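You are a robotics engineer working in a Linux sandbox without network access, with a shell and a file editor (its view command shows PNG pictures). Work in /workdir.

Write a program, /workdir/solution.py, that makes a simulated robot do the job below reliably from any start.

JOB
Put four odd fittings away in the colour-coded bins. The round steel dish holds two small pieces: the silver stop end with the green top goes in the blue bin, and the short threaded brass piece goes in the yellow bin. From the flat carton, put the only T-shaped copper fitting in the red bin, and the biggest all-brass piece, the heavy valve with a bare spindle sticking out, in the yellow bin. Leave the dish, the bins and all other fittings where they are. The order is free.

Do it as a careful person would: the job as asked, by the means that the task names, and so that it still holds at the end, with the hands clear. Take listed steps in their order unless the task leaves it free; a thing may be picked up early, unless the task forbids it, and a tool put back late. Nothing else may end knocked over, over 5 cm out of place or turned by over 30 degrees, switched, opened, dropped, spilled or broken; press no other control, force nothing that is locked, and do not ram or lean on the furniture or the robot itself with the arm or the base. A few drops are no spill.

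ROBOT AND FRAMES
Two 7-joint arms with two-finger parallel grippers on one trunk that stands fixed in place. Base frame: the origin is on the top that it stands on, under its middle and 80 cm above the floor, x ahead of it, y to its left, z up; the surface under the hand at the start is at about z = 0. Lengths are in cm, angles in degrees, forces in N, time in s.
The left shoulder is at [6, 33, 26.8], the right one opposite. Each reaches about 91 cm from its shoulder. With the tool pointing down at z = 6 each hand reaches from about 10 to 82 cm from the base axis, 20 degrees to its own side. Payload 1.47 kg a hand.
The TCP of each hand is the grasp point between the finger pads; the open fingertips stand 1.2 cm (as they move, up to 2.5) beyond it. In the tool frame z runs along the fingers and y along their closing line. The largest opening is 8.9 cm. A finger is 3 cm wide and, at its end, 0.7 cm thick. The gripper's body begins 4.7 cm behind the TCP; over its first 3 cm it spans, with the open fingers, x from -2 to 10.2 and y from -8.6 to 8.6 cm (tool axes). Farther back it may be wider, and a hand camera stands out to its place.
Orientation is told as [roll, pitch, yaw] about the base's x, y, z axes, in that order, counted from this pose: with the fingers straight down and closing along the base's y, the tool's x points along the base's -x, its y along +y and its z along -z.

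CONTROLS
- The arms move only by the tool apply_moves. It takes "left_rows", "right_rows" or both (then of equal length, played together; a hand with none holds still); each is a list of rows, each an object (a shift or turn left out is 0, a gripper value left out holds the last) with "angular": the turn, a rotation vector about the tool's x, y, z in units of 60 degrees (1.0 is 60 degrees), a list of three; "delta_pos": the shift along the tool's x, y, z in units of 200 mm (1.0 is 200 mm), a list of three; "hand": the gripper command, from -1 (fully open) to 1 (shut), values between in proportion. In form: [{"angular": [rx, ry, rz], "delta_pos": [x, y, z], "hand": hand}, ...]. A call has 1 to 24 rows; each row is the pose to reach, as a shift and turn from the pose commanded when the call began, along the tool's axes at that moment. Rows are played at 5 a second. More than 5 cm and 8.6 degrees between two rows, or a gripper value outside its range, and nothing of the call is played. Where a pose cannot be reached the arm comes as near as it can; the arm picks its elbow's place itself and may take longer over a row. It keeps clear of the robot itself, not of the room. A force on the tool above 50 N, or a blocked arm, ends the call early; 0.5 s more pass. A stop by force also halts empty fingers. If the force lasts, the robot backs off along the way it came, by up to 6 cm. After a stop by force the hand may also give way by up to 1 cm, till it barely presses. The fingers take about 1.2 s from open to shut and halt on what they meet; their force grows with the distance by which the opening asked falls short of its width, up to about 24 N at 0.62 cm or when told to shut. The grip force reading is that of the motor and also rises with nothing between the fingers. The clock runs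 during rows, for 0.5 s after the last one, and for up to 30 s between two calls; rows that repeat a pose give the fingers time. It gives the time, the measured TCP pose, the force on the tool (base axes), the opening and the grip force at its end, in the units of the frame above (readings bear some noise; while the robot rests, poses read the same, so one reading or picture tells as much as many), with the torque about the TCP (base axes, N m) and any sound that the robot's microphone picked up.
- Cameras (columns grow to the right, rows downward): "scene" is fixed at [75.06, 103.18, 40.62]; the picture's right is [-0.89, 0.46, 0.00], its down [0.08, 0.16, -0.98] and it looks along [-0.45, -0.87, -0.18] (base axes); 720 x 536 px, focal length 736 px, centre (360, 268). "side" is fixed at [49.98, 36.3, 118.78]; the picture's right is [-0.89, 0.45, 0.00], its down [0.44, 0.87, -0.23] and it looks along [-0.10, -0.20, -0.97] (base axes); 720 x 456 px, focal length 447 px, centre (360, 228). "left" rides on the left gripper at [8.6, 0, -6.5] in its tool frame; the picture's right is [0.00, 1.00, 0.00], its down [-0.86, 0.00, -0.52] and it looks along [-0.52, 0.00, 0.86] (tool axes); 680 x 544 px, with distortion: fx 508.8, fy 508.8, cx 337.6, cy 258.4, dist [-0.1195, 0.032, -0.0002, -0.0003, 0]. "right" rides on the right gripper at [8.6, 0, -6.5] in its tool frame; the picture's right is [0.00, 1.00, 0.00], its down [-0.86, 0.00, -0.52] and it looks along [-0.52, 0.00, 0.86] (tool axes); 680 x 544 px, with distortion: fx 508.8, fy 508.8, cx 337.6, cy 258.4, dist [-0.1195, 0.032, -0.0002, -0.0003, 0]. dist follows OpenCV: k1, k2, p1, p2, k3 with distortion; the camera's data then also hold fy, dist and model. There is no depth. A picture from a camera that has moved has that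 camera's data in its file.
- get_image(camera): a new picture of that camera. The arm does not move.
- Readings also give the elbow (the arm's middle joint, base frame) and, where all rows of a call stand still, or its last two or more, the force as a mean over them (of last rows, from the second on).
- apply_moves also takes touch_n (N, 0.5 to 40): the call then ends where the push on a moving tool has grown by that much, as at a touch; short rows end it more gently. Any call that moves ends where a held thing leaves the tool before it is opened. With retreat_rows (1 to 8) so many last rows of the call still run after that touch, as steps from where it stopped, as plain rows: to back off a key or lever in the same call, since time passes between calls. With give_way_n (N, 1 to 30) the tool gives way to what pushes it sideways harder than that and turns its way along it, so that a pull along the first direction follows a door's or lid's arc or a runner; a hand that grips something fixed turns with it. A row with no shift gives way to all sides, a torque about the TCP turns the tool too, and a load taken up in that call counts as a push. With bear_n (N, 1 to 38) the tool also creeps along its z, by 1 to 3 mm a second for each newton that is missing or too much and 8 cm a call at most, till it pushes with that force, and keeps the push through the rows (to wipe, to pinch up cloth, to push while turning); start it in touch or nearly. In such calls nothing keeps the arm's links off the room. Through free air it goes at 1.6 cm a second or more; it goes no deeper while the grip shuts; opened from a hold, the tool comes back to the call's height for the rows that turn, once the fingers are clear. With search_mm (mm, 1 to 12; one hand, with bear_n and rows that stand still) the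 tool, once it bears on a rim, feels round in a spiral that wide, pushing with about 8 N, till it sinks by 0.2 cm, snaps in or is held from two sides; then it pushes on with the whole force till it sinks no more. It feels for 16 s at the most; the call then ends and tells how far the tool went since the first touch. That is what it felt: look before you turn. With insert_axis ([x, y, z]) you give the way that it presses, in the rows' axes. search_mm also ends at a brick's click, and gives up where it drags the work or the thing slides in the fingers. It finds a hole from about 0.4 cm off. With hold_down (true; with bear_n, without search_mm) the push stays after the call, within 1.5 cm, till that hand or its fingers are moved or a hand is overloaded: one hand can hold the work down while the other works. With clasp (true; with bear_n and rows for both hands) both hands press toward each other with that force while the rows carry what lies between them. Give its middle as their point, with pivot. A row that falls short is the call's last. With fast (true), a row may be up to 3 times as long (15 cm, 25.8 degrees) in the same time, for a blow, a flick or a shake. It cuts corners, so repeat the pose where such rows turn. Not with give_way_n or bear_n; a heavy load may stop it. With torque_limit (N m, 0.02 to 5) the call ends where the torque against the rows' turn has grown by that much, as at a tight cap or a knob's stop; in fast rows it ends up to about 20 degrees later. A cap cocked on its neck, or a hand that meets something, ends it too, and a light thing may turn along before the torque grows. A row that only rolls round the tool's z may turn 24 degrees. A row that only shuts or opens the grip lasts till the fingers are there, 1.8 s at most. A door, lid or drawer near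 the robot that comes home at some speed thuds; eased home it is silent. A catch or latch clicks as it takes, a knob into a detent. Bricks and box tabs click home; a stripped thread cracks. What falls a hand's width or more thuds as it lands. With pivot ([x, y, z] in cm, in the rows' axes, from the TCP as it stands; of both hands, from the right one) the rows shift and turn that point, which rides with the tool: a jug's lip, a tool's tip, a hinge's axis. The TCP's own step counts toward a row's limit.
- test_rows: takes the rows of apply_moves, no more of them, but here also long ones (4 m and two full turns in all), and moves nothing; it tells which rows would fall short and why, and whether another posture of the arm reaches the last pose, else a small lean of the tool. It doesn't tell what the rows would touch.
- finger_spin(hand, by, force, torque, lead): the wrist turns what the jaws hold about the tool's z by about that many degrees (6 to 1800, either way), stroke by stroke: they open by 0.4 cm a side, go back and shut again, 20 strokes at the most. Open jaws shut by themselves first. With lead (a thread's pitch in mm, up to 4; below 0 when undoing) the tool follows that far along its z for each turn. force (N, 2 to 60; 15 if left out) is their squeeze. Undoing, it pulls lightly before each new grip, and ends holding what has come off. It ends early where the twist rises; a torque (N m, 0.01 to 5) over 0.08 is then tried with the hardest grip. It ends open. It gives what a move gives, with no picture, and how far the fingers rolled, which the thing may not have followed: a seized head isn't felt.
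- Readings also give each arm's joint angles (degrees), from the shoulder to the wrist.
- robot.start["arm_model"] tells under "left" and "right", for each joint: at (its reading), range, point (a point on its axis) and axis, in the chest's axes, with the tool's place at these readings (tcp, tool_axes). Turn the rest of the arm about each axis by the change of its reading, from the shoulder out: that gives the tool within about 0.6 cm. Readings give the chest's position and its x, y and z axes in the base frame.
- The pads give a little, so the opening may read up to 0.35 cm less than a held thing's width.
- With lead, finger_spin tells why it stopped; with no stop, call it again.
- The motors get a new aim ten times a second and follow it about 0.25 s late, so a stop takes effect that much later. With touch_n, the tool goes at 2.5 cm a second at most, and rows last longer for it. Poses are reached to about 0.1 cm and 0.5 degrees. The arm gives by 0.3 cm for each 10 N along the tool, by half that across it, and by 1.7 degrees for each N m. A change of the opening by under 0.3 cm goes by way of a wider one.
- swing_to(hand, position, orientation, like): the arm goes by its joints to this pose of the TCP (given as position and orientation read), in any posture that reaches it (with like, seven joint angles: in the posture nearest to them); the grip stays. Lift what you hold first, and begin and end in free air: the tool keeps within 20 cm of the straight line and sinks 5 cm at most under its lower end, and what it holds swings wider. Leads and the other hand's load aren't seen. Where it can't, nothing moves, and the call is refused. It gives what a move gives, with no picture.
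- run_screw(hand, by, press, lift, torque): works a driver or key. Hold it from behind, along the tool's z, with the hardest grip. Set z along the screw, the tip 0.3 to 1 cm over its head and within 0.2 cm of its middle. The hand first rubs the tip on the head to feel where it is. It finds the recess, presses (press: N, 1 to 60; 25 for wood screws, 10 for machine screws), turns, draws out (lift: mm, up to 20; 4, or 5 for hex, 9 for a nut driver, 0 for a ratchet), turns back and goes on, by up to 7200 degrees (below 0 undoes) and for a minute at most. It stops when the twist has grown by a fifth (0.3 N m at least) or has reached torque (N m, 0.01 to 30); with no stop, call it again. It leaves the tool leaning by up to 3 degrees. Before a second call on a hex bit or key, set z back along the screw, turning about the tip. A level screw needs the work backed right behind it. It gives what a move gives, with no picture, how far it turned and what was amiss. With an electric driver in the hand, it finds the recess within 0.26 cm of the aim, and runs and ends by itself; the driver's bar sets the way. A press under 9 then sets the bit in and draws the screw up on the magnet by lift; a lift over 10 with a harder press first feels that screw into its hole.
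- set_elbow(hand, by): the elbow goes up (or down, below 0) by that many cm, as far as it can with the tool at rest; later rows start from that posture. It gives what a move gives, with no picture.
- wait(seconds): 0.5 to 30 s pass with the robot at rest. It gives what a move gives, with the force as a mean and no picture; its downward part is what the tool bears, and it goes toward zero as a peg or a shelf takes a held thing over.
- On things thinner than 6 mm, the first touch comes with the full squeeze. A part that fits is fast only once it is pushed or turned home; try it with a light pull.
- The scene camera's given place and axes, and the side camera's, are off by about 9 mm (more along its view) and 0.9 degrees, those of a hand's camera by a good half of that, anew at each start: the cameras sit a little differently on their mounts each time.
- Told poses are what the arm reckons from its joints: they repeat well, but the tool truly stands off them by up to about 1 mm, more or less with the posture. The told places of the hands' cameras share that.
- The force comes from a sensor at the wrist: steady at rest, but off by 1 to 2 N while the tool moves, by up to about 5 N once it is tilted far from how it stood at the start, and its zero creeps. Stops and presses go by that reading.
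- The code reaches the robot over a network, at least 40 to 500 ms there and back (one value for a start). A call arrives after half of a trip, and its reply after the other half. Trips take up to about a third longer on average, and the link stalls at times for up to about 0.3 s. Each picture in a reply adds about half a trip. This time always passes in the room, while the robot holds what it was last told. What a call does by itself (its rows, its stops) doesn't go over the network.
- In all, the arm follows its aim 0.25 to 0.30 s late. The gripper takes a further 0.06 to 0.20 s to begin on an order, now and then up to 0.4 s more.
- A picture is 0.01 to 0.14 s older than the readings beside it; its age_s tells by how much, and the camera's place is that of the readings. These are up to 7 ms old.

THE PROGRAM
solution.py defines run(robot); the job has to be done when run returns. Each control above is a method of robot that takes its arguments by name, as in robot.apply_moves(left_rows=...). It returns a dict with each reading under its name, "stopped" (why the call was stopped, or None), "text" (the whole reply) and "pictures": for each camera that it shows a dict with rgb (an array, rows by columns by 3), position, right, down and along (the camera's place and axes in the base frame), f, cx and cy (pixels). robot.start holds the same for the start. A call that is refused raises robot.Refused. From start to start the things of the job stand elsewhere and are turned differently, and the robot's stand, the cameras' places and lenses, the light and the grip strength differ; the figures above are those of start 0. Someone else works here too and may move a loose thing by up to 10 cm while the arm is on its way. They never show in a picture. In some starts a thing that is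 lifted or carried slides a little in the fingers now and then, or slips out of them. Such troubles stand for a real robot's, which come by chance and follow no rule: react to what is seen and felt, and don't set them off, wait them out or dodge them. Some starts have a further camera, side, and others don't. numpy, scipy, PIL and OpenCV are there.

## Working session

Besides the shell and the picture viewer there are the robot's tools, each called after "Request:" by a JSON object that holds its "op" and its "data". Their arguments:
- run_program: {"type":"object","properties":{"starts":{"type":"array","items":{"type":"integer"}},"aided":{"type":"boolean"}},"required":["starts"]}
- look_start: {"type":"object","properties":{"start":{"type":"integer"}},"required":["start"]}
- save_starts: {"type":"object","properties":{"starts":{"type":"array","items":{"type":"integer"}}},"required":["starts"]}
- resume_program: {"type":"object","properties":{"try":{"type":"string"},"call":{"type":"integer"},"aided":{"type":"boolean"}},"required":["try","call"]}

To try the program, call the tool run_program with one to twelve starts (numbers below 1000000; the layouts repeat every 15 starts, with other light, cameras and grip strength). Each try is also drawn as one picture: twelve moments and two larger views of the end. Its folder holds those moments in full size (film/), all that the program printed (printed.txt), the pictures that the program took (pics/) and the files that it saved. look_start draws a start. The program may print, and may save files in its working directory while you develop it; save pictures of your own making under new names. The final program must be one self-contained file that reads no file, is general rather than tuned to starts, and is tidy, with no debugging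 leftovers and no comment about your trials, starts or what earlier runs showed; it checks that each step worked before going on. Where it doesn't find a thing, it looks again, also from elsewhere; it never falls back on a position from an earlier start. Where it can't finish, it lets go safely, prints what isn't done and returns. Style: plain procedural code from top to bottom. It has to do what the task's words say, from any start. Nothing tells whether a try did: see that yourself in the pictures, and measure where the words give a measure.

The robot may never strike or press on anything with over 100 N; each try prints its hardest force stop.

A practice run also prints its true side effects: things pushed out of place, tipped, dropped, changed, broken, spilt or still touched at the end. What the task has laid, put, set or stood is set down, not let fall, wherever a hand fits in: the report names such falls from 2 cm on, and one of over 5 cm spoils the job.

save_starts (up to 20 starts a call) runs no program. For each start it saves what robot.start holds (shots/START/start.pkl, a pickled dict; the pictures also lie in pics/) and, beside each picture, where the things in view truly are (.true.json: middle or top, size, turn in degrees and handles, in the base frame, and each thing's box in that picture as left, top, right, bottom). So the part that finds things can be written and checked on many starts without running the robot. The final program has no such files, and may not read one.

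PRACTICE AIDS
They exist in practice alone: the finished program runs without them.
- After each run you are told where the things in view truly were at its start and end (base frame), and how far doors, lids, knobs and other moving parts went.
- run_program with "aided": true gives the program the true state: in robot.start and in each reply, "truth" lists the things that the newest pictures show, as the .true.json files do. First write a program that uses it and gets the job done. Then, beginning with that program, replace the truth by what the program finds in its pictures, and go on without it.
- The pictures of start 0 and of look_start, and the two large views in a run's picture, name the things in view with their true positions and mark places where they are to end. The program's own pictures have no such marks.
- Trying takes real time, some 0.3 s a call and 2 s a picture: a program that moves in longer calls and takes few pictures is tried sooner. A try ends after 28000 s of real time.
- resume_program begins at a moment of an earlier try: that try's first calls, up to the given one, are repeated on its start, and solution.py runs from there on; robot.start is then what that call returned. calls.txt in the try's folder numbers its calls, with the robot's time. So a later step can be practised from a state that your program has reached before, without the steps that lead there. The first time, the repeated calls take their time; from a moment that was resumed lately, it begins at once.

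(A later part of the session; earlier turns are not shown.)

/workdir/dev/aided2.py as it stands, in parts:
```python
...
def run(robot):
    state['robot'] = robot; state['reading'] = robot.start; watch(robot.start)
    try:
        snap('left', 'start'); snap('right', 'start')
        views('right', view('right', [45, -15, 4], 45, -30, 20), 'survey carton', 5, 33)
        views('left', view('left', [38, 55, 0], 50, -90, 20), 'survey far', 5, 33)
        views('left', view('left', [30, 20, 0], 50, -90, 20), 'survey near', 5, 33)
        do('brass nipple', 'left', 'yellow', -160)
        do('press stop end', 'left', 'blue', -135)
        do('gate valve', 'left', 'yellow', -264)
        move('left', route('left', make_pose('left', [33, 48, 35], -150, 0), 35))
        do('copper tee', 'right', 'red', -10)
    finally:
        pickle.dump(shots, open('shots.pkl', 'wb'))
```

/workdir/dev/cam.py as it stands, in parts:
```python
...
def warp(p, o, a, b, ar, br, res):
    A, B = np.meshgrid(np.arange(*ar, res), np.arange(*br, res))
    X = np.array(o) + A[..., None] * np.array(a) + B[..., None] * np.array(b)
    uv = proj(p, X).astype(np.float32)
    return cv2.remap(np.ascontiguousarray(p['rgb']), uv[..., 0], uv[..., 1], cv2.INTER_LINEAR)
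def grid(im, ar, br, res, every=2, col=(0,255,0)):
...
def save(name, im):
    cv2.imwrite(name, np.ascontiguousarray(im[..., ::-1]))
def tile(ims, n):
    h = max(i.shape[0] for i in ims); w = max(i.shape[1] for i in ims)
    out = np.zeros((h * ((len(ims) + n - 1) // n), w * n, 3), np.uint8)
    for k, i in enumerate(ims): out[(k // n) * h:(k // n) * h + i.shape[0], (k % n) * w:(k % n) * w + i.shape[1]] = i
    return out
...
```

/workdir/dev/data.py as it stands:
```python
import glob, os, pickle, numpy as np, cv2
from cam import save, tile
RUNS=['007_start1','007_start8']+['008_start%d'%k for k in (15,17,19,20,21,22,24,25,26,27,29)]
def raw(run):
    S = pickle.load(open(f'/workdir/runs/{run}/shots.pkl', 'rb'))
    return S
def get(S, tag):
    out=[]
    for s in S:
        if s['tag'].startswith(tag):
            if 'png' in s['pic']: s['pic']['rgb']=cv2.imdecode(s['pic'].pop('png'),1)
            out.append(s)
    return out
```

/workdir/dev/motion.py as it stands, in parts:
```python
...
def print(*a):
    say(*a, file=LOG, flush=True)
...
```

View /workdir/dev/v.png

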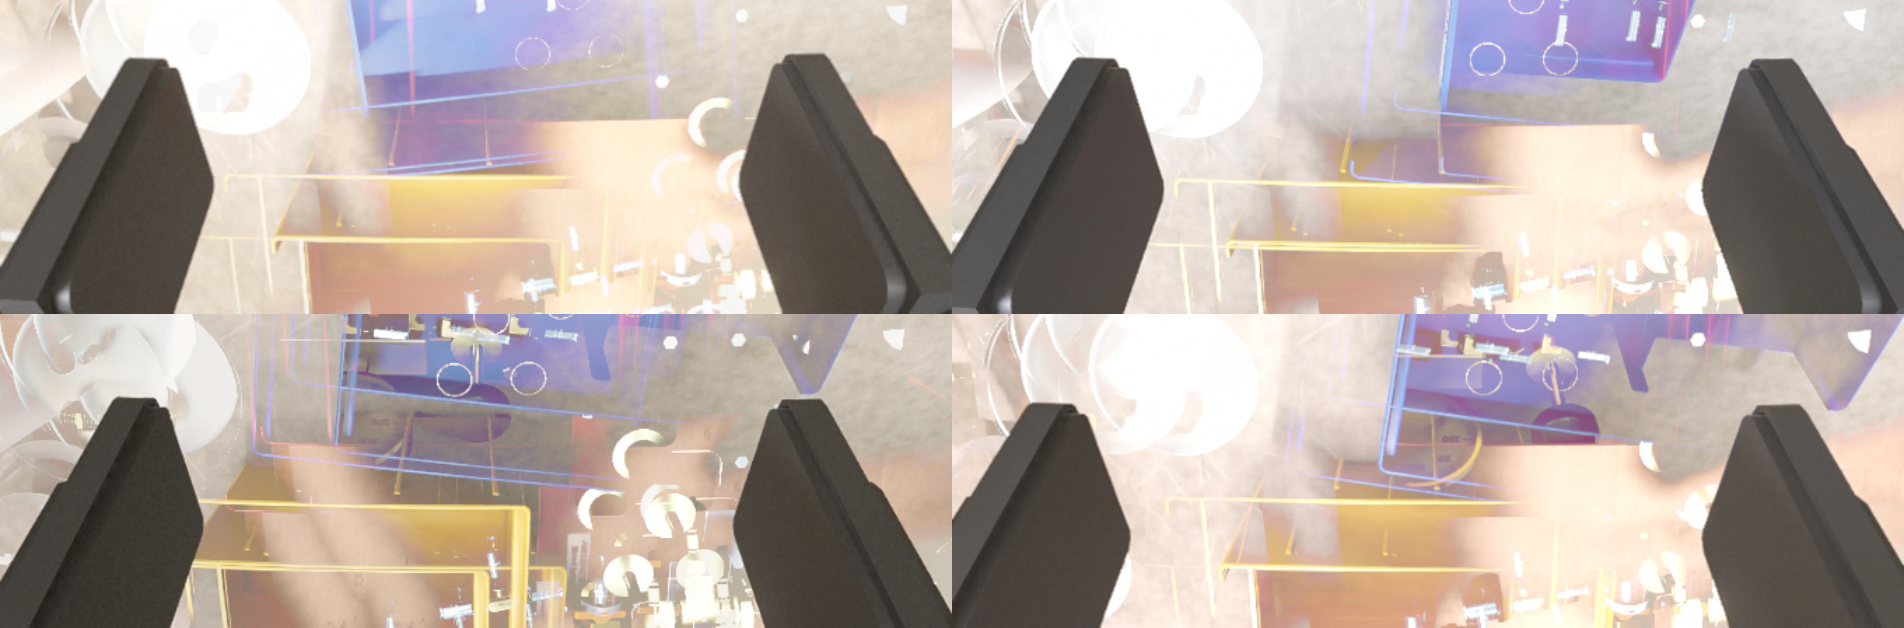

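```bash
cd /workdir/dev; python - <<'E'
from data import *
from cam import warp
ims=[]
for run in RUNS[1:9]:
    S=raw(run); row=[]
    for name,h in (('copper tee',6.5),('gate valve',6.5),('brass nipple',3.25),('press stop end',3.25)):
        s=get(S,name+' close0')[0]; c=s['truth'][name][0]
        row.append(warp(s['pic'],c,(1,0,0),(0,-1,0),(-h,h),(-h,h),h/120))
    ims.append(tile(row,1))
save('v.png',tile(ims,8))
E
```

```text
(no output)
```

View /workdir/dev/v.png

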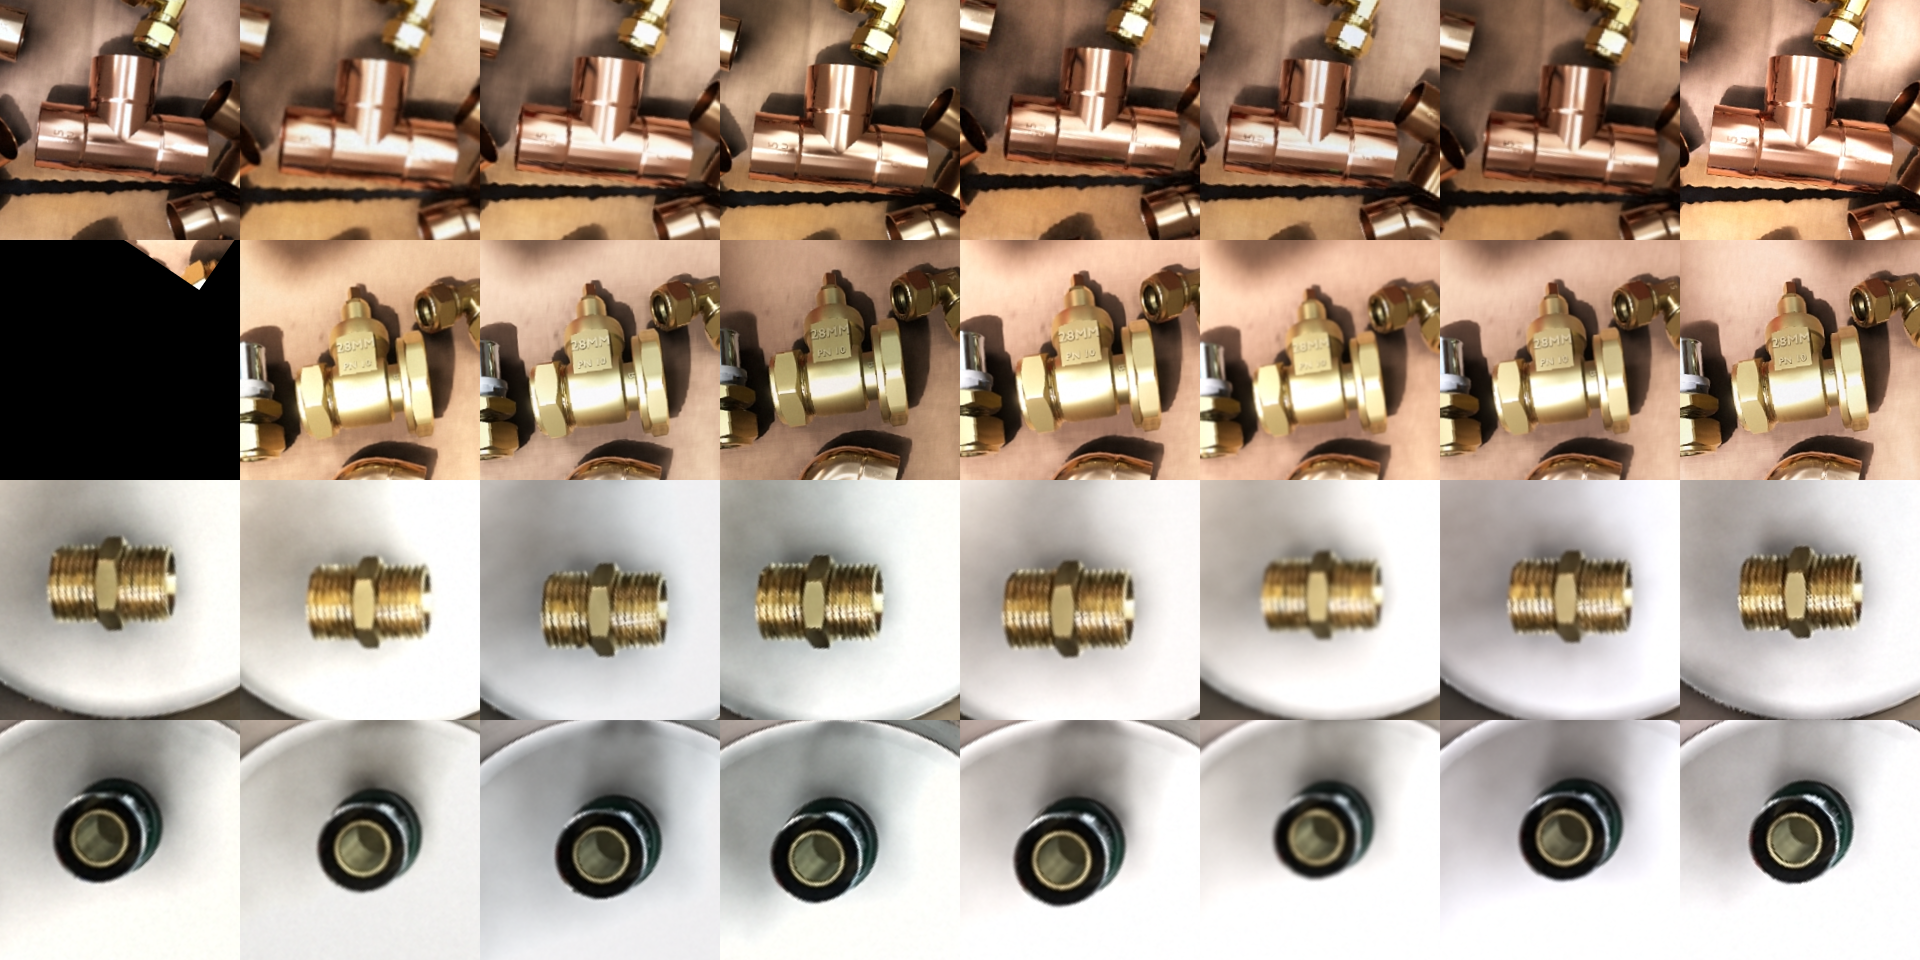

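```bash
cd /workdir/dev; cat > vision.py <<'E'
import cv2
import numpy as np
from scipy import ndimage
from scipy.spatial.transform import Rotation

DOWN = np.diag([-1.0, 1.0, -1.0])
FULL_OPENING = 8.9
state = {'mount': {'left': np.eye(4), 'right': np.eye(4)}}

def unit(v):
    return v / np.maximum(np.linalg.norm(v, axis=-1, keepdims=True), 1e-9)

def frame(place=(0, 0, 0), rotation=(0, 0, 0)):
    matrix = np.eye(4)
    matrix[:3, :3] = Rotation.from_rotvec(rotation, degrees=True).as_matrix()
    matrix[:3, 3] = place
    return matrix

def carry(matrix, points):
    return np.asarray(points) @ matrix[:3, :3].T + matrix[:3, 3]

def outline(corners, spacing=0.5):
    corners = np.array(corners, float)
    return np.concatenate([np.linspace(a, b, int(np.linalg.norm(b - a) / spacing) + 2) for a, b in zip(corners, corners[1:])])

def strokes(lines, spacing):
    """Points with their tangents, side by side, along straight lines."""
    rows = []
    for a, b in np.array(lines, float):
        points = outline([a, b], spacing)
        rows.append(np.hstack([points, np.tile(unit(b - a), (len(points), 1))]))
    return np.concatenate(rows)

def fingertip(width):
    return np.sqrt(5.5 ** 2 - (width / 2 - 0.9) ** 2) - 3.0

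def edge_field(rgb, blur=0.8):
    """Each pixel's edge as strength times (cos, sin) of twice the angle of its normal."""
    lab = cv2.GaussianBlur(cv2.cvtColor(rgb, cv2.COLOR_RGB2Lab).astype(np.float32), (0, 0), blur) * np.float32([1, 2, 2])
    gx, gy = cv2.Sobel(lab, -1, 1, 0) / 8, cv2.Sobel(lab, -1, 0, 1) / 8
    xx, yy, xy = (gx * gx).sum(2), (gy * gy).sum(2), (gx * gy).sum(2)
    scale = 0.5 * (xx + yy) + cv2.GaussianBlur(xx + yy, (0, 0), 2.0) + 25
    return np.dstack([xx - yy, 2 * xy]) / scale[..., None]

def develop(hand, raw, reading):
    lens = np.array([[raw['f'], 0, raw['cx']], [0, raw.get('fy', raw['f']), raw['cy']], [0, 0, 1]])
    rgb = cv2.undistort(np.ascontiguousarray(raw['rgb']), lens, np.array(raw.get('dist', [0.0] * 5)))
    view = np.eye(4)
    view[:3, :3] = [raw['right'], raw['down'], raw['along']]
    view[:3, 3] = -view[:3, :3] @ raw['position']
    tool = frame(reading[hand + '_position'])
    tool[:3, :3] = Rotation.from_euler('xyz', reading[hand + '_orientation'], degrees=True).as_matrix() @ DOWN
    return {'hand': hand, 'rgb': rgb, 'lens': lens, 'view': view, 'tool': tool, 'edges': edge_field(rgb), 'width': reading[hand + '_gripper_width']}

def view_matrix(picture):
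    return state['mount'][picture['hand']] @ picture['view']

def eye(picture):
    return np.linalg.inv(view_matrix(picture))[:3, 3]

def project(picture, points):
    seen = carry(view_matrix(picture), points) @ picture['lens'].T
    return seen[..., :2] / np.maximum(seen[..., 2:], 1e-3)

def sample(image, pixels):
    return cv2.remap(image, pixels.astype(np.float32), None, cv2.INTER_LINEAR)

def edge_profiles(picture, contour, centre, offsets):
    """Edge strength across each contour point, and how far it moves per cm and degree of the model."""
    points = contour[:, :3]
    pixels = project(picture, points)
    normals = unit(project(picture, points + 0.01 * contour[:, 3:]) - pixels) @ [[0, 1], [-1, 0]]
    shifts = [*np.eye(3), *(np.cross(np.radians(axis), points - centre) for axis in np.eye(3))]
    slopes = np.stack([((project(picture, points + 0.01 * s) - pixels) * normals).sum(1) * 100 for s in shifts], 1)
    field = sample(picture['edges'], pixels[:, None] + offsets[:, None] * normals[:, None])
    nx, ny = normals.T[..., None]
    return np.maximum(field[..., 0] * (nx * nx - ny * ny) + field[..., 1] * 2 * nx * ny, 0) ** 1.5, slopes

def fit_pose(pictures, contour_of, pose, spread, pull=0.002):
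    """Moves a model, by about its spread, until its contour lies on the pictures' edges."""
    random = np.random.default_rng(0)
    spread = np.array(spread, float) + 1e-6
    offsets = np.arange(-60, 60.1, 0.5)
    total = np.zeros(6)
    for share in (1.0, 0.3, 0.1):
        found = []
        for picture in pictures:
            contour = contour_of(carry(np.linalg.inv(pose), eye(picture)))
            contour = np.hstack([carry(pose, contour[:, :3]), contour[:, 3:] @ pose[:3, :3].T])
            found.append(edge_profiles(picture, contour, pose[:3, 3], offsets))
        profiles, slopes = (np.concatenate(part) for part in zip(*found))
        mean, cover = np.zeros(6), np.diag((spread * share) ** 2)
        for _ in range(6):
            tries = random.multivariate_normal(mean, cover, 500)
            moves = (tries @ slopes.T).astype(np.float32)
            smooth = ndimage.gaussian_filter1d(profiles, 0.5 * moves.std(0).mean() + 0.01, mode='constant')
            index = np.clip(moves * 2 + 120.5, 0, 240).astype(int) + 241 * np.arange(len(slopes))
            scores = smooth.take(index).mean(1)
            best = tries[np.argsort(pull * (((tries + total) / spread) ** 2).sum(1) - scores)[:40]]
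            mean, cover = best.mean(0), 0.7 * np.cov(best.T) + 0.3 * cover
        total += mean
        pose = frame(pose[:3, 3] + mean[:3], mean[3:]) @ frame(-pose[:3, 3]) @ pose
    return pose, float(scores.max())

FINGER_EDGES = [((1.2, 4.45, 1.1), (-1.2, 4.45, 1.1)), ((-1.5, 4.45, 0.8), (-1.5, 4.45, -0.8)),
                ((1.5, 4.7, 1.2), (1.5, 5.1, 1.2)), ((1.5, 5.17, 1.0), (1.5, 5.17, -0.5))]

def calibrate(hand, pictures):
    """Finds how the camera really sits on its mount, from the open fingers in its pictures."""
    side = strokes(FINGER_EDGES, 0.05)
    fingers = np.concatenate([side, side * [1, -1, 1, 1, -1, 1]])
    to_camera = pictures[0]['view'] @ pictures[0]['tool']
    contour = np.hstack([carry(to_camera, fingers[:, :3]), fingers[:, 3:] @ to_camera[:3, :3].T])
    state['mount'][hand] = np.eye(4)
    backlit = dict(pictures[0], view=np.eye(4), edges=edge_field(np.max([p['rgb'] for p in pictures], 0)))
    state['mount'][hand], score = fit_pose([backlit], lambda _: contour, np.eye(4), [0.35, 0.35, 0.35, 0.3, 0.3, 0.3])
    return score
E
cat > t_cal.py <<'E'
from data import *
from vision import *
import vision, time
res=[]; offs=[]; ims=[]
for run in RUNS:
    S=raw(run)
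    for hand,tags in (('left',['survey far','survey near']),('right',['survey carton'])):
        L=[s for t in ['start']+tags for s in get(S,t) if s['cam']==hand]
        P=[develop(hand,s['pic'],s['reading']) for s in L]
        t=time.time(); sc=calibrate(hand,P); M=state['mount'][hand]
        v=np.r_[M[:3,3],Rotation.from_matrix(M[:3,:3]).as_rotvec(degrees=True)]
        res.append(v)
        mx=dict(P[0],edges=edge_field(np.max([p['rgb'] for p in P],0)))
        o=[]
        for seg in FINGER_EDGES:
            for sg in (1,-1):
                c=strokes([seg],0.05)*[1,sg,1,1,sg,1]
                c=np.hstack([carry(P[0]['tool'],c[:,:3]),c[:,3:]@P[0]['tool'][:3,:3].T])
                off=np.arange(-8,8.01,0.1); pr,_=edge_profiles(mx,c,np.zeros(3),off)
                d=off[pr.argmax(1)]*sg; o+= [np.median(d[:len(d)//3]),np.median(d[-len(d)//3:])]
        offs.append(o)
        print(run,hand,np.round(v,2),round(sc,2),round(time.time()-t,2))
print(np.round(np.mean(res,0),3),np.round(np.std(res,0),3))
print(np.round(np.mean(offs,0),2).reshape(-1,4)); print(np.round(np.std(offs,0),2).reshape(-1,4))
E
python t_cal.py
```

```text
007_start1 left [ 0.16  0.19  0.51 -0.13 -0.12 -0.21] 0.89 0.22
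007_start1 right [-0.02 -0.11  0.4  -0.07 -0.16  0.17] 0.74 0.16
007_start8 left [-0.4   0.19 -0.35 -0.15 -0.05  0.13] 0.82 0.19
007_start8 right [ 0.15 -0.16  0.96 -0.05  0.04  0.01] 0.87 0.18
008_start15 left [-0.11  0.01  0.06  0.02  0.01 -0.27] 0.94 0.2
008_start15 right [-0.1   0.32 -0.08 -0.03 -0.01 -0.03] 0.7 0.16
008_start17 left [-0.01 -0.07 -0.24 -0.07  0.05  0.  ] 0.98 0.21
008_start17 right [0.01 0.12 0.12 0.01 0.1  0.16] 0.78 0.19
008_start19 left [-0.19  0.21 -0.19  0.02 -0.02  0.06] 0.88 0.22
008_start19 right [-0.53 -0.36  0.1  -0.02 -0.   -0.07] 0.87 0.14
008_start20 left [-0.29  0.21 -0.98 -0.14 -0.04 -0.05] 0.79 0.22
008_start20 right [0.41 0.45 0.68 0.13 0.24 0.04] 0.81 0.15
008_start21 left [ 0.04 -0.36  0.71 -0.03  0.11 -0.24] 0.88 0.15
008_start21 right [-0.13 -0.37  0.69 -0.05 -0.06 -0.05] 0.93 0.14
008_start22 left [ 0.2  -0.24 -0.01 -0.05  0.19  0.36] 0.96 0.18
008_start22 right [-0.25  0.36  0.62 -0.25 -0.09  0.18] 0.82 0.15
008_start24 left [ 0.27 -0.1   0.14  0.11 -0.1  -0.44] 1.0 0.16
008_start24 right [-0.44 -0.28 -0.83 -0.08  0.02  0.1 ] 0.64 0.15
008_start25 left [-0.52 -0.09  0.17 -0.06 -0.04 -0.23] 0.95 0.14
008_start25 right [ 0.19 -0.21  0.02 -0.11  0.17  0.1 ] 0.78 0.17
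008_start26 left [-0.56  0.1  -0.79 -0.09 -0.1   0.34] 0.8 0.14
008_start26 right [ 0.27  0.01 -0.69 -0.14 -0.02  0.03] 0.41 0.15
008_start27 left [-0.32 -0.22 -0.38 -0.07  0.04  0.05] 0.89 0.18
008_start27 right [ 0.15 -0.11 -0.77 -0.06  0.17 -0.07] 0.76 0.16
008_start29 left [ 0.34  0.28  0.44 -0.13 -0.06 -0.39] 0.97 0.12
008_start29 right [ 0.1  -0.21 -0.5   0.03  0.09 -0.08] 0.67 0.15
[-0.061 -0.017 -0.008 -0.056  0.013 -0.015] [0.28  0.235 0.534 0.08  0.1   0.194]
[[ 0.02 -0.    0.31  0.  ]
 [ 0.22 -2.61  0.18  2.57]
 [ 5.67  5.76  4.82  4.89]
 [-0.28 -0.1   0.05  0.57]]
[[0.19 0.21 1.95 1.29]
 [0.32 3.7  0.7  3.64]
 [1.28 1.3  2.54 2.09]
 [1.37 0.36 0.3  2.16]]
```

```bash
cd /workdir/dev; cat > t_cal2.py <<'E'
from data import *
from vision import *
ims=[]
for run,hand,tags in (('008_start15','left',['survey far','survey near']),('008_start26','right',['survey carton'])):
    S=raw(run)
    L=[s for t in ['start']+tags for s in get(S,t) if s['cam']==hand]
    print([s['reading'][hand+'_gripper_width'] for s in L])
    P=[develop(hand,s['pic'],s['reading']) for s in L]
    calibrate(hand,P)
    m=np.max([p['rgb'] for p in P],0); m=(255*(m/255.)**0.6).astype(np.uint8)
    im=cv2.resize(m,None,fx=3,fy=3,interpolation=cv2.INTER_CUBIC)
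    side=strokes(FINGER_EDGES,0.1)[:,:3]
    uv=project(P[0],carry(P[0]['tool'],np.concatenate([side,side*[1,-1,1]])))
    for u,v in (uv+0.5)*3-0.5: cv2.circle(im,(int(round(u)),int(round(v))),1,(255,0,0),-1)
    ims+= [im[960:,:620],im[960:,1420:]]
save('v.png',tile(ims,4)[:, :])
E
python t_cal2.py; python -c "
import cv2; im=cv2.imread('/workdir/dev/v.png'); cv2.imwrite('/workdir/dev/v.png',cv2.resize(im,None,fx=0.75,fy=0.75,interpolation=cv2.INTER_AREA))"
```

```text
[8.89, 8.89, 8.89, 8.89, 8.89, 8.89, 8.89]
[8.89, 8.89, 8.89, 8.89]
```

View /workdir/dev/v.png

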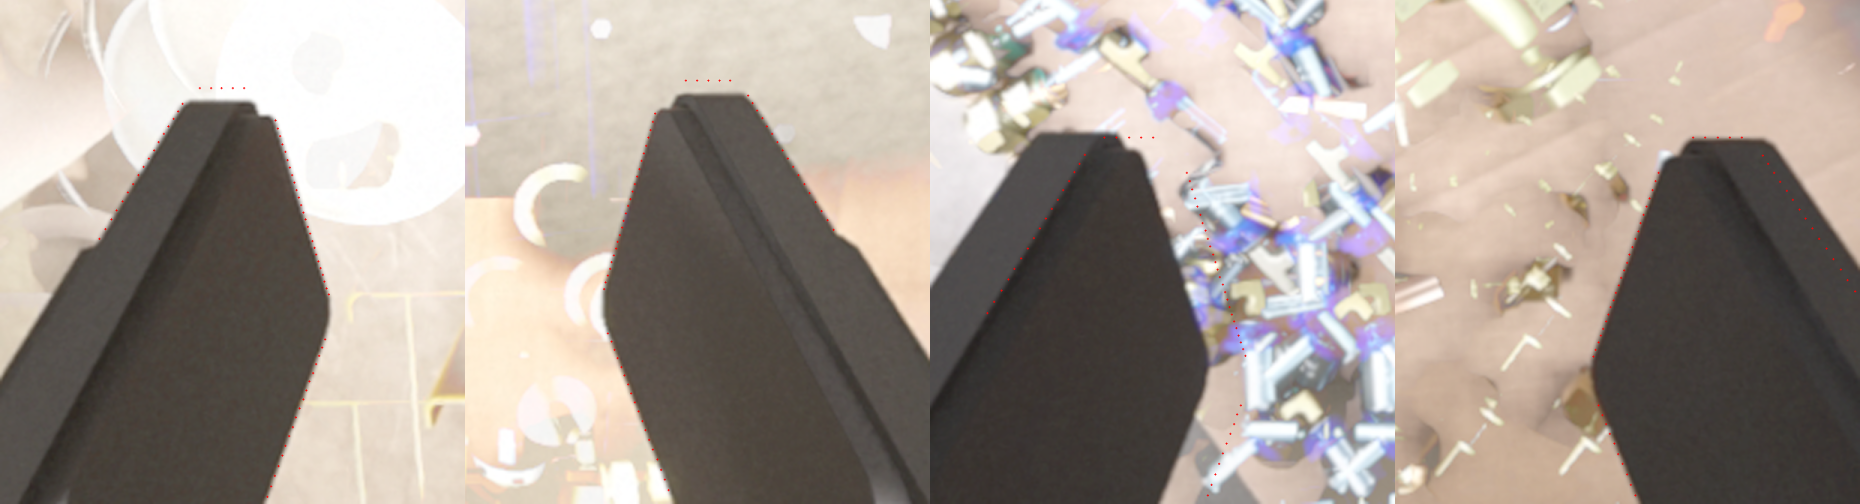

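```bash
cd /workdir/dev; python - <<'E'
s=open('vision.py').read()
s=s.replace("((1.2, 4.45, 1.1), (-1.2, 4.45, 1.1)), ((-1.5, 4.45, 0.8), (-1.5, 4.45, -0.8)),","((1.2, 4.45, 1.1), (-1.2, 4.45, 1.1)), ((-1.5, 4.45, 0.8), (-1.5, 4.45, -0.3)),")
s=s.replace("((1.5, 4.7, 1.2), (1.5, 5.1, 1.2))","((1.42, 4.7, 1.15), (1.42, 5.1, 1.15))")
s=s.replace("""    backlit = dict(pictures[0], view=np.eye(4), edges=edge_field(np.max([p['rgb'] for p in pictures], 0)))""","""    backlit = np.clip(np.max([p['rgb'] for p in pictures], axis=(0, 3)), 55, 90) * 2
    backlit = dict(pictures[0], view=np.eye(4), edges=edge_field(np.dstack([backlit] * 3)))""")
s=s.replace("[0.35, 0.35, 0.35, 0.3, 0.3, 0.3]","[0.35, 0.35, 0.6, 0.3, 0.3, 0.3]")
open('vision.py','w').write(s)
s=open('t_cal.py').read()
s=s.replace("edge_field(np.max([p['rgb'] for p in P],0))","edge_field(np.dstack([np.clip(np.max([p['rgb'] for p in P],axis=(0,3)),55,90)*2]*3))")
s=s.replace("        print(run,hand,np.round(v,2),round(sc,2),round(time.time()-t,2))","        print(run[4:],hand[0],np.round(v,2),round(sc,2))")
open('t_cal.py','w').write(s)
E
python t_cal.py | tail -21
```

```text
start22 l [ 0.19 -0.19 -0.03  0.05  0.24  0.37] 1.0
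start22 r [-0.25  0.43  0.59  0.03 -0.08  0.23] 0.98
start24 l [ 0.26 -0.1   0.13 -0.04 -0.02 -0.45] 1.04
start24 r [-0.44 -0.28 -0.72 -0.12  0.3   0.22] 0.73
start25 l [-0.51 -0.04  0.14  0.09 -0.09 -0.22] 1.01
start25 r [ 0.23 -0.19  0.02 -0.18  0.    0.16] 0.9
start26 l [-0.56  0.09 -0.8  -0.17 -0.13  0.26] 0.87
start26 r [ 0.07 -0.19 -1.13 -0.04  0.11  0.17] 0.88
start27 l [-0.31 -0.18 -0.39  0.05  0.    0.04] 0.97
start27 r [ 0.2  -0.07 -0.79  0.06  0.01  0.04] 0.97
start29 l [ 0.36  0.34  0.41  0.06 -0.09 -0.32] 0.94
start29 r [ 0.1  -0.14 -0.58  0.12 -0.13 -0.42] 0.9
[-0.059  0.008 -0.038 -0.01  -0.025 -0.012] [0.281 0.236 0.554 0.09  0.118 0.215]
[[ 0.18  0.02  0.12  0.09]
 [-0.49 -1.   -0.98 -0.52]
 [ 0.32  0.43  0.26  0.26]
 [ 0.05 -0.37  0.02  0.59]]
[[0.31 0.24 0.35 0.33]
 [0.5  1.79 0.81 1.87]
 [0.62 0.56 0.89 0.96]
 [0.28 1.55 0.83 2.16]]
```

```bash
cd /workdir/dev; python - <<'E'
s=open('vision.py').read()
a=s.index('def fit_pose'); b=s.index('FINGER_EDGES =')
s=s[:a]+'''def fit_pose(pictures, contour_of, pose, spread):
    """Moves a model, by about its spread, until its contour lies on the pictures' edges."""
    random = np.random.default_rng(0)
    spread = np.array(spread, float) + 1e-4
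    offsets = np.arange(-60, 60.1, 0.5)
    total = np.zeros(6)
    for share in (1.0, 0.3, 0):
        found = []
        for picture in pictures:
            contour = contour_of(carry(np.linalg.inv(pose), eye(picture)))
            found.append(edge_profiles(picture, carry_contour(pose, contour), pose[:3, 3], offsets))
        profiles, slopes = (np.concatenate(part) for part in zip(*found))
        step, cover = np.zeros(6), np.diag((spread * share) ** 2)
        for _ in range(6 if share else 0):
            tries = random.multivariate_normal(step, cover, 600)
            moves = tries @ slopes.T
            smooth = ndimage.gaussian_filter1d(profiles, 0.5 * moves.std(0).mean() + 0.5, mode='constant')
            scores = smooth.take(np.clip(moves * 2 + 120.5, 0, 240).astype(int) + 241 * np.arange(len(slopes))).mean(1)
            best = tries[np.argsort(0.002 * (((tries + total) / spread) ** 2).sum(1) - scores)[:40]]
            step, cover = best.mean(0), 0.7 * np.cov(best.T) + 0.3 * cover
        for sigma in np.linspace(1.5, 0.8, 12):
            weights = profiles * np.exp(-0.5 * ((offsets - (slopes @ step)[:, None]) / sigma) ** 2) / (5 * sigma * len(slopes))
            prior = 0.002 * sigma ** 2 / spread ** 2
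            step = np.linalg.solve(slopes.T @ (weights.sum(1)[:, None] * slopes) + np.diag(prior), slopes.T @ weights @ offsets - prior * total)
        total += step
        pose = frame(pose[:3, 3] + step[:3], step[3:]) @ frame(-pose[:3, 3]) @ pose
    return pose, float(weights.sum())

'''+s[b:]
s=s.replace('''def outline(''','''def carry_contour(matrix, contour):
    return np.hstack([carry(matrix, contour[:, :3]), contour[:, 3:] @ matrix[:3, :3].T])

def outline(''',1)
s=s.replace("""    to_camera = pictures[0]['view'] @ pictures[0]['tool']
    contour = np.hstack([carry(to_camera, fingers[:, :3]), fingers[:, 3:] @ to_camera[:3, :3].T])
""","""    contour = carry_contour(pictures[0]['view'] @ pictures[0]['tool'], fingers)
""")
s=s.replace("((-1.5, 4.45, 0.8), (-1.5, 4.45, -0.3))","((-1.47, 4.45, 0.8), (-1.47, 4.45, -0.3))")
open('vision.py','w').write(s)
E
python t_cal.py | cut -c1-80
```

```text
start1 l [ 0.24  0.26  0.47  0.08 -0.5  -0.2 ] 0.75
start1 r [ 0.06 -0.06  0.39 -0.03 -0.52  0.35] 0.7
start8 l [-0.51  0.24 -0.37  0.01  0.44  0.06] 0.76
start8 r [ 0.22 -0.13  0.95 -0.01 -0.3   0.03] 0.77
start15 l [-0.08  0.04  0.04  0.06 -0.16 -0.28] 0.79
start15 r [-0.09  0.34 -0.08 -0.15 -0.02  0.03] 0.72
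start17 l [-0.01 -0.06 -0.24 -0.15  0.05 -0.02] 0.8
start17 r [ 0.01  0.14  0.11 -0.    0.09  0.17] 0.76
start19 l [-0.14  0.19 -0.18 -0.24 -0.22  0.14] 0.77
start19 r [-0.58 -0.4   0.12 -0.43  0.2  -0.17] 0.77
start20 l [-0.29  0.25 -1.   -0.1  -0.06 -0.08] 0.72
start20 r [ 0.38  0.44  0.68 -0.04  0.37  0.04] 0.77
start21 l [ 0.06 -0.28  0.67  0.18 -0.02 -0.3 ] 0.73
start21 r [-0.11 -0.31  0.65  0.22 -0.16  0.01] 0.77
start22 l [ 0.26 -0.23 -0.02 -0.17 -0.04  0.49] 0.8
start22 r [-0.28  0.41  0.6  -0.07  0.03  0.2 ] 0.77
start24 l [ 0.31 -0.09  0.13  0.01 -0.25 -0.45] 0.79
start24 r [-0.46 -0.31 -0.75 -0.1   0.42  0.62] 0.73
start25 l [-0.58 -0.08  0.16 -0.15  0.21 -0.36] 0.8
start25 r [ 0.22 -0.17  0.01 -0.07  0.05  0.18] 0.73
start26 l [-0.46  0.14 -0.8  -0.01 -0.49  0.59] 0.71
start26 r [ 0.08 -0.18 -1.13  0.    0.09  0.28] 0.71
start27 l [-0.39 -0.15 -0.4   0.24  0.32 -0.05] 0.73
start27 r [ 0.22 -0.06 -0.79  0.11 -0.08  0.08] 0.73
start29 l [ 0.45  0.28  0.44 -0.32 -0.53 -0.25] 0.79
start29 r [ 0.03 -0.1  -0.59  0.28  0.08 -0.69] 0.74
[-0.055  0.004 -0.035 -0.033 -0.039  0.016] [0.301 0.235 0.556 0.162 0.276 0.305
[[ 0.14 -0.04  0.07  0.07]
 [-0.08 -0.55 -0.34  0.18]
 [ 0.23  0.33  0.41  0.42]
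 [-0.08 -0.46  0.07  0.56]]
[[0.16 0.12 0.18 0.18]
 [0.43 1.8  0.65 1.64]
 [0.41 0.43 0.54 0.5 ]
 [0.23 1.52 0.44 2.17]]
```

```bash
cd /workdir/dev; cat >> data.py <<'E'
def setup(run):
    import vision as V
    S=raw(run)
    for hand,tags in (('left',['survey far','survey near']),('right',['survey carton'])):
        V.calibrate(hand,[V.develop(hand,s['pic'],s['reading']) for t in ['start']+tags for s in get(S,t) if s['cam']==hand])
    return S
def pics(S,tag):
    import vision as V
    return [V.develop(s['cam'],s['pic'],s['reading']) for s in get(S,tag)]
E
python - <<'E'
from data import *
from vision import *
from cam import grid
S=setup('008_start20')
def rect(p,T,ar,br,res):
    A,B=np.meshgrid(np.arange(*ar,res),np.arange(*br,res))
    X=carry(T,np.dstack([A,B,0*A]))
    return grid(cv2.remap(p['rgb'],project(p,X).astype(np.float32),None,cv2.INTER_CUBIC),ar,br,res,1)
ims=[]
for name,tag in (('gate valve',' close0'),('gate valve',' hover'),('copper tee',' close0')):
    s=get(S,name+tag)[0]; c,yaw,_=s['truth'][name]; print(c,yaw)
    T=frame(c,(0,0,yaw)); T=T@(frame((-1.62,0,0.4)) if name=='gate valve' else frame((-1.4,0,0)))
    p=pics(S,name+tag)[0]; print(carry(np.linalg.inv(T),eye(p)))
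    ims.append(rect(p,T,(-3.5,7),(-5,5),1/62))
save('v.png',tile(ims,3))
E
```

```text
[51.1, -3.0, 6.5] 96.0
[-5.1546673   0.13658058 23.62533788]
[51.1, -3.0, 6.5] 96.0
[-5.80089047  0.41531944 15.4146415 ]
[59.6, -14.6, 6.3] 84.0
[ 0.11388969  7.61519895 38.5064661 ]
```

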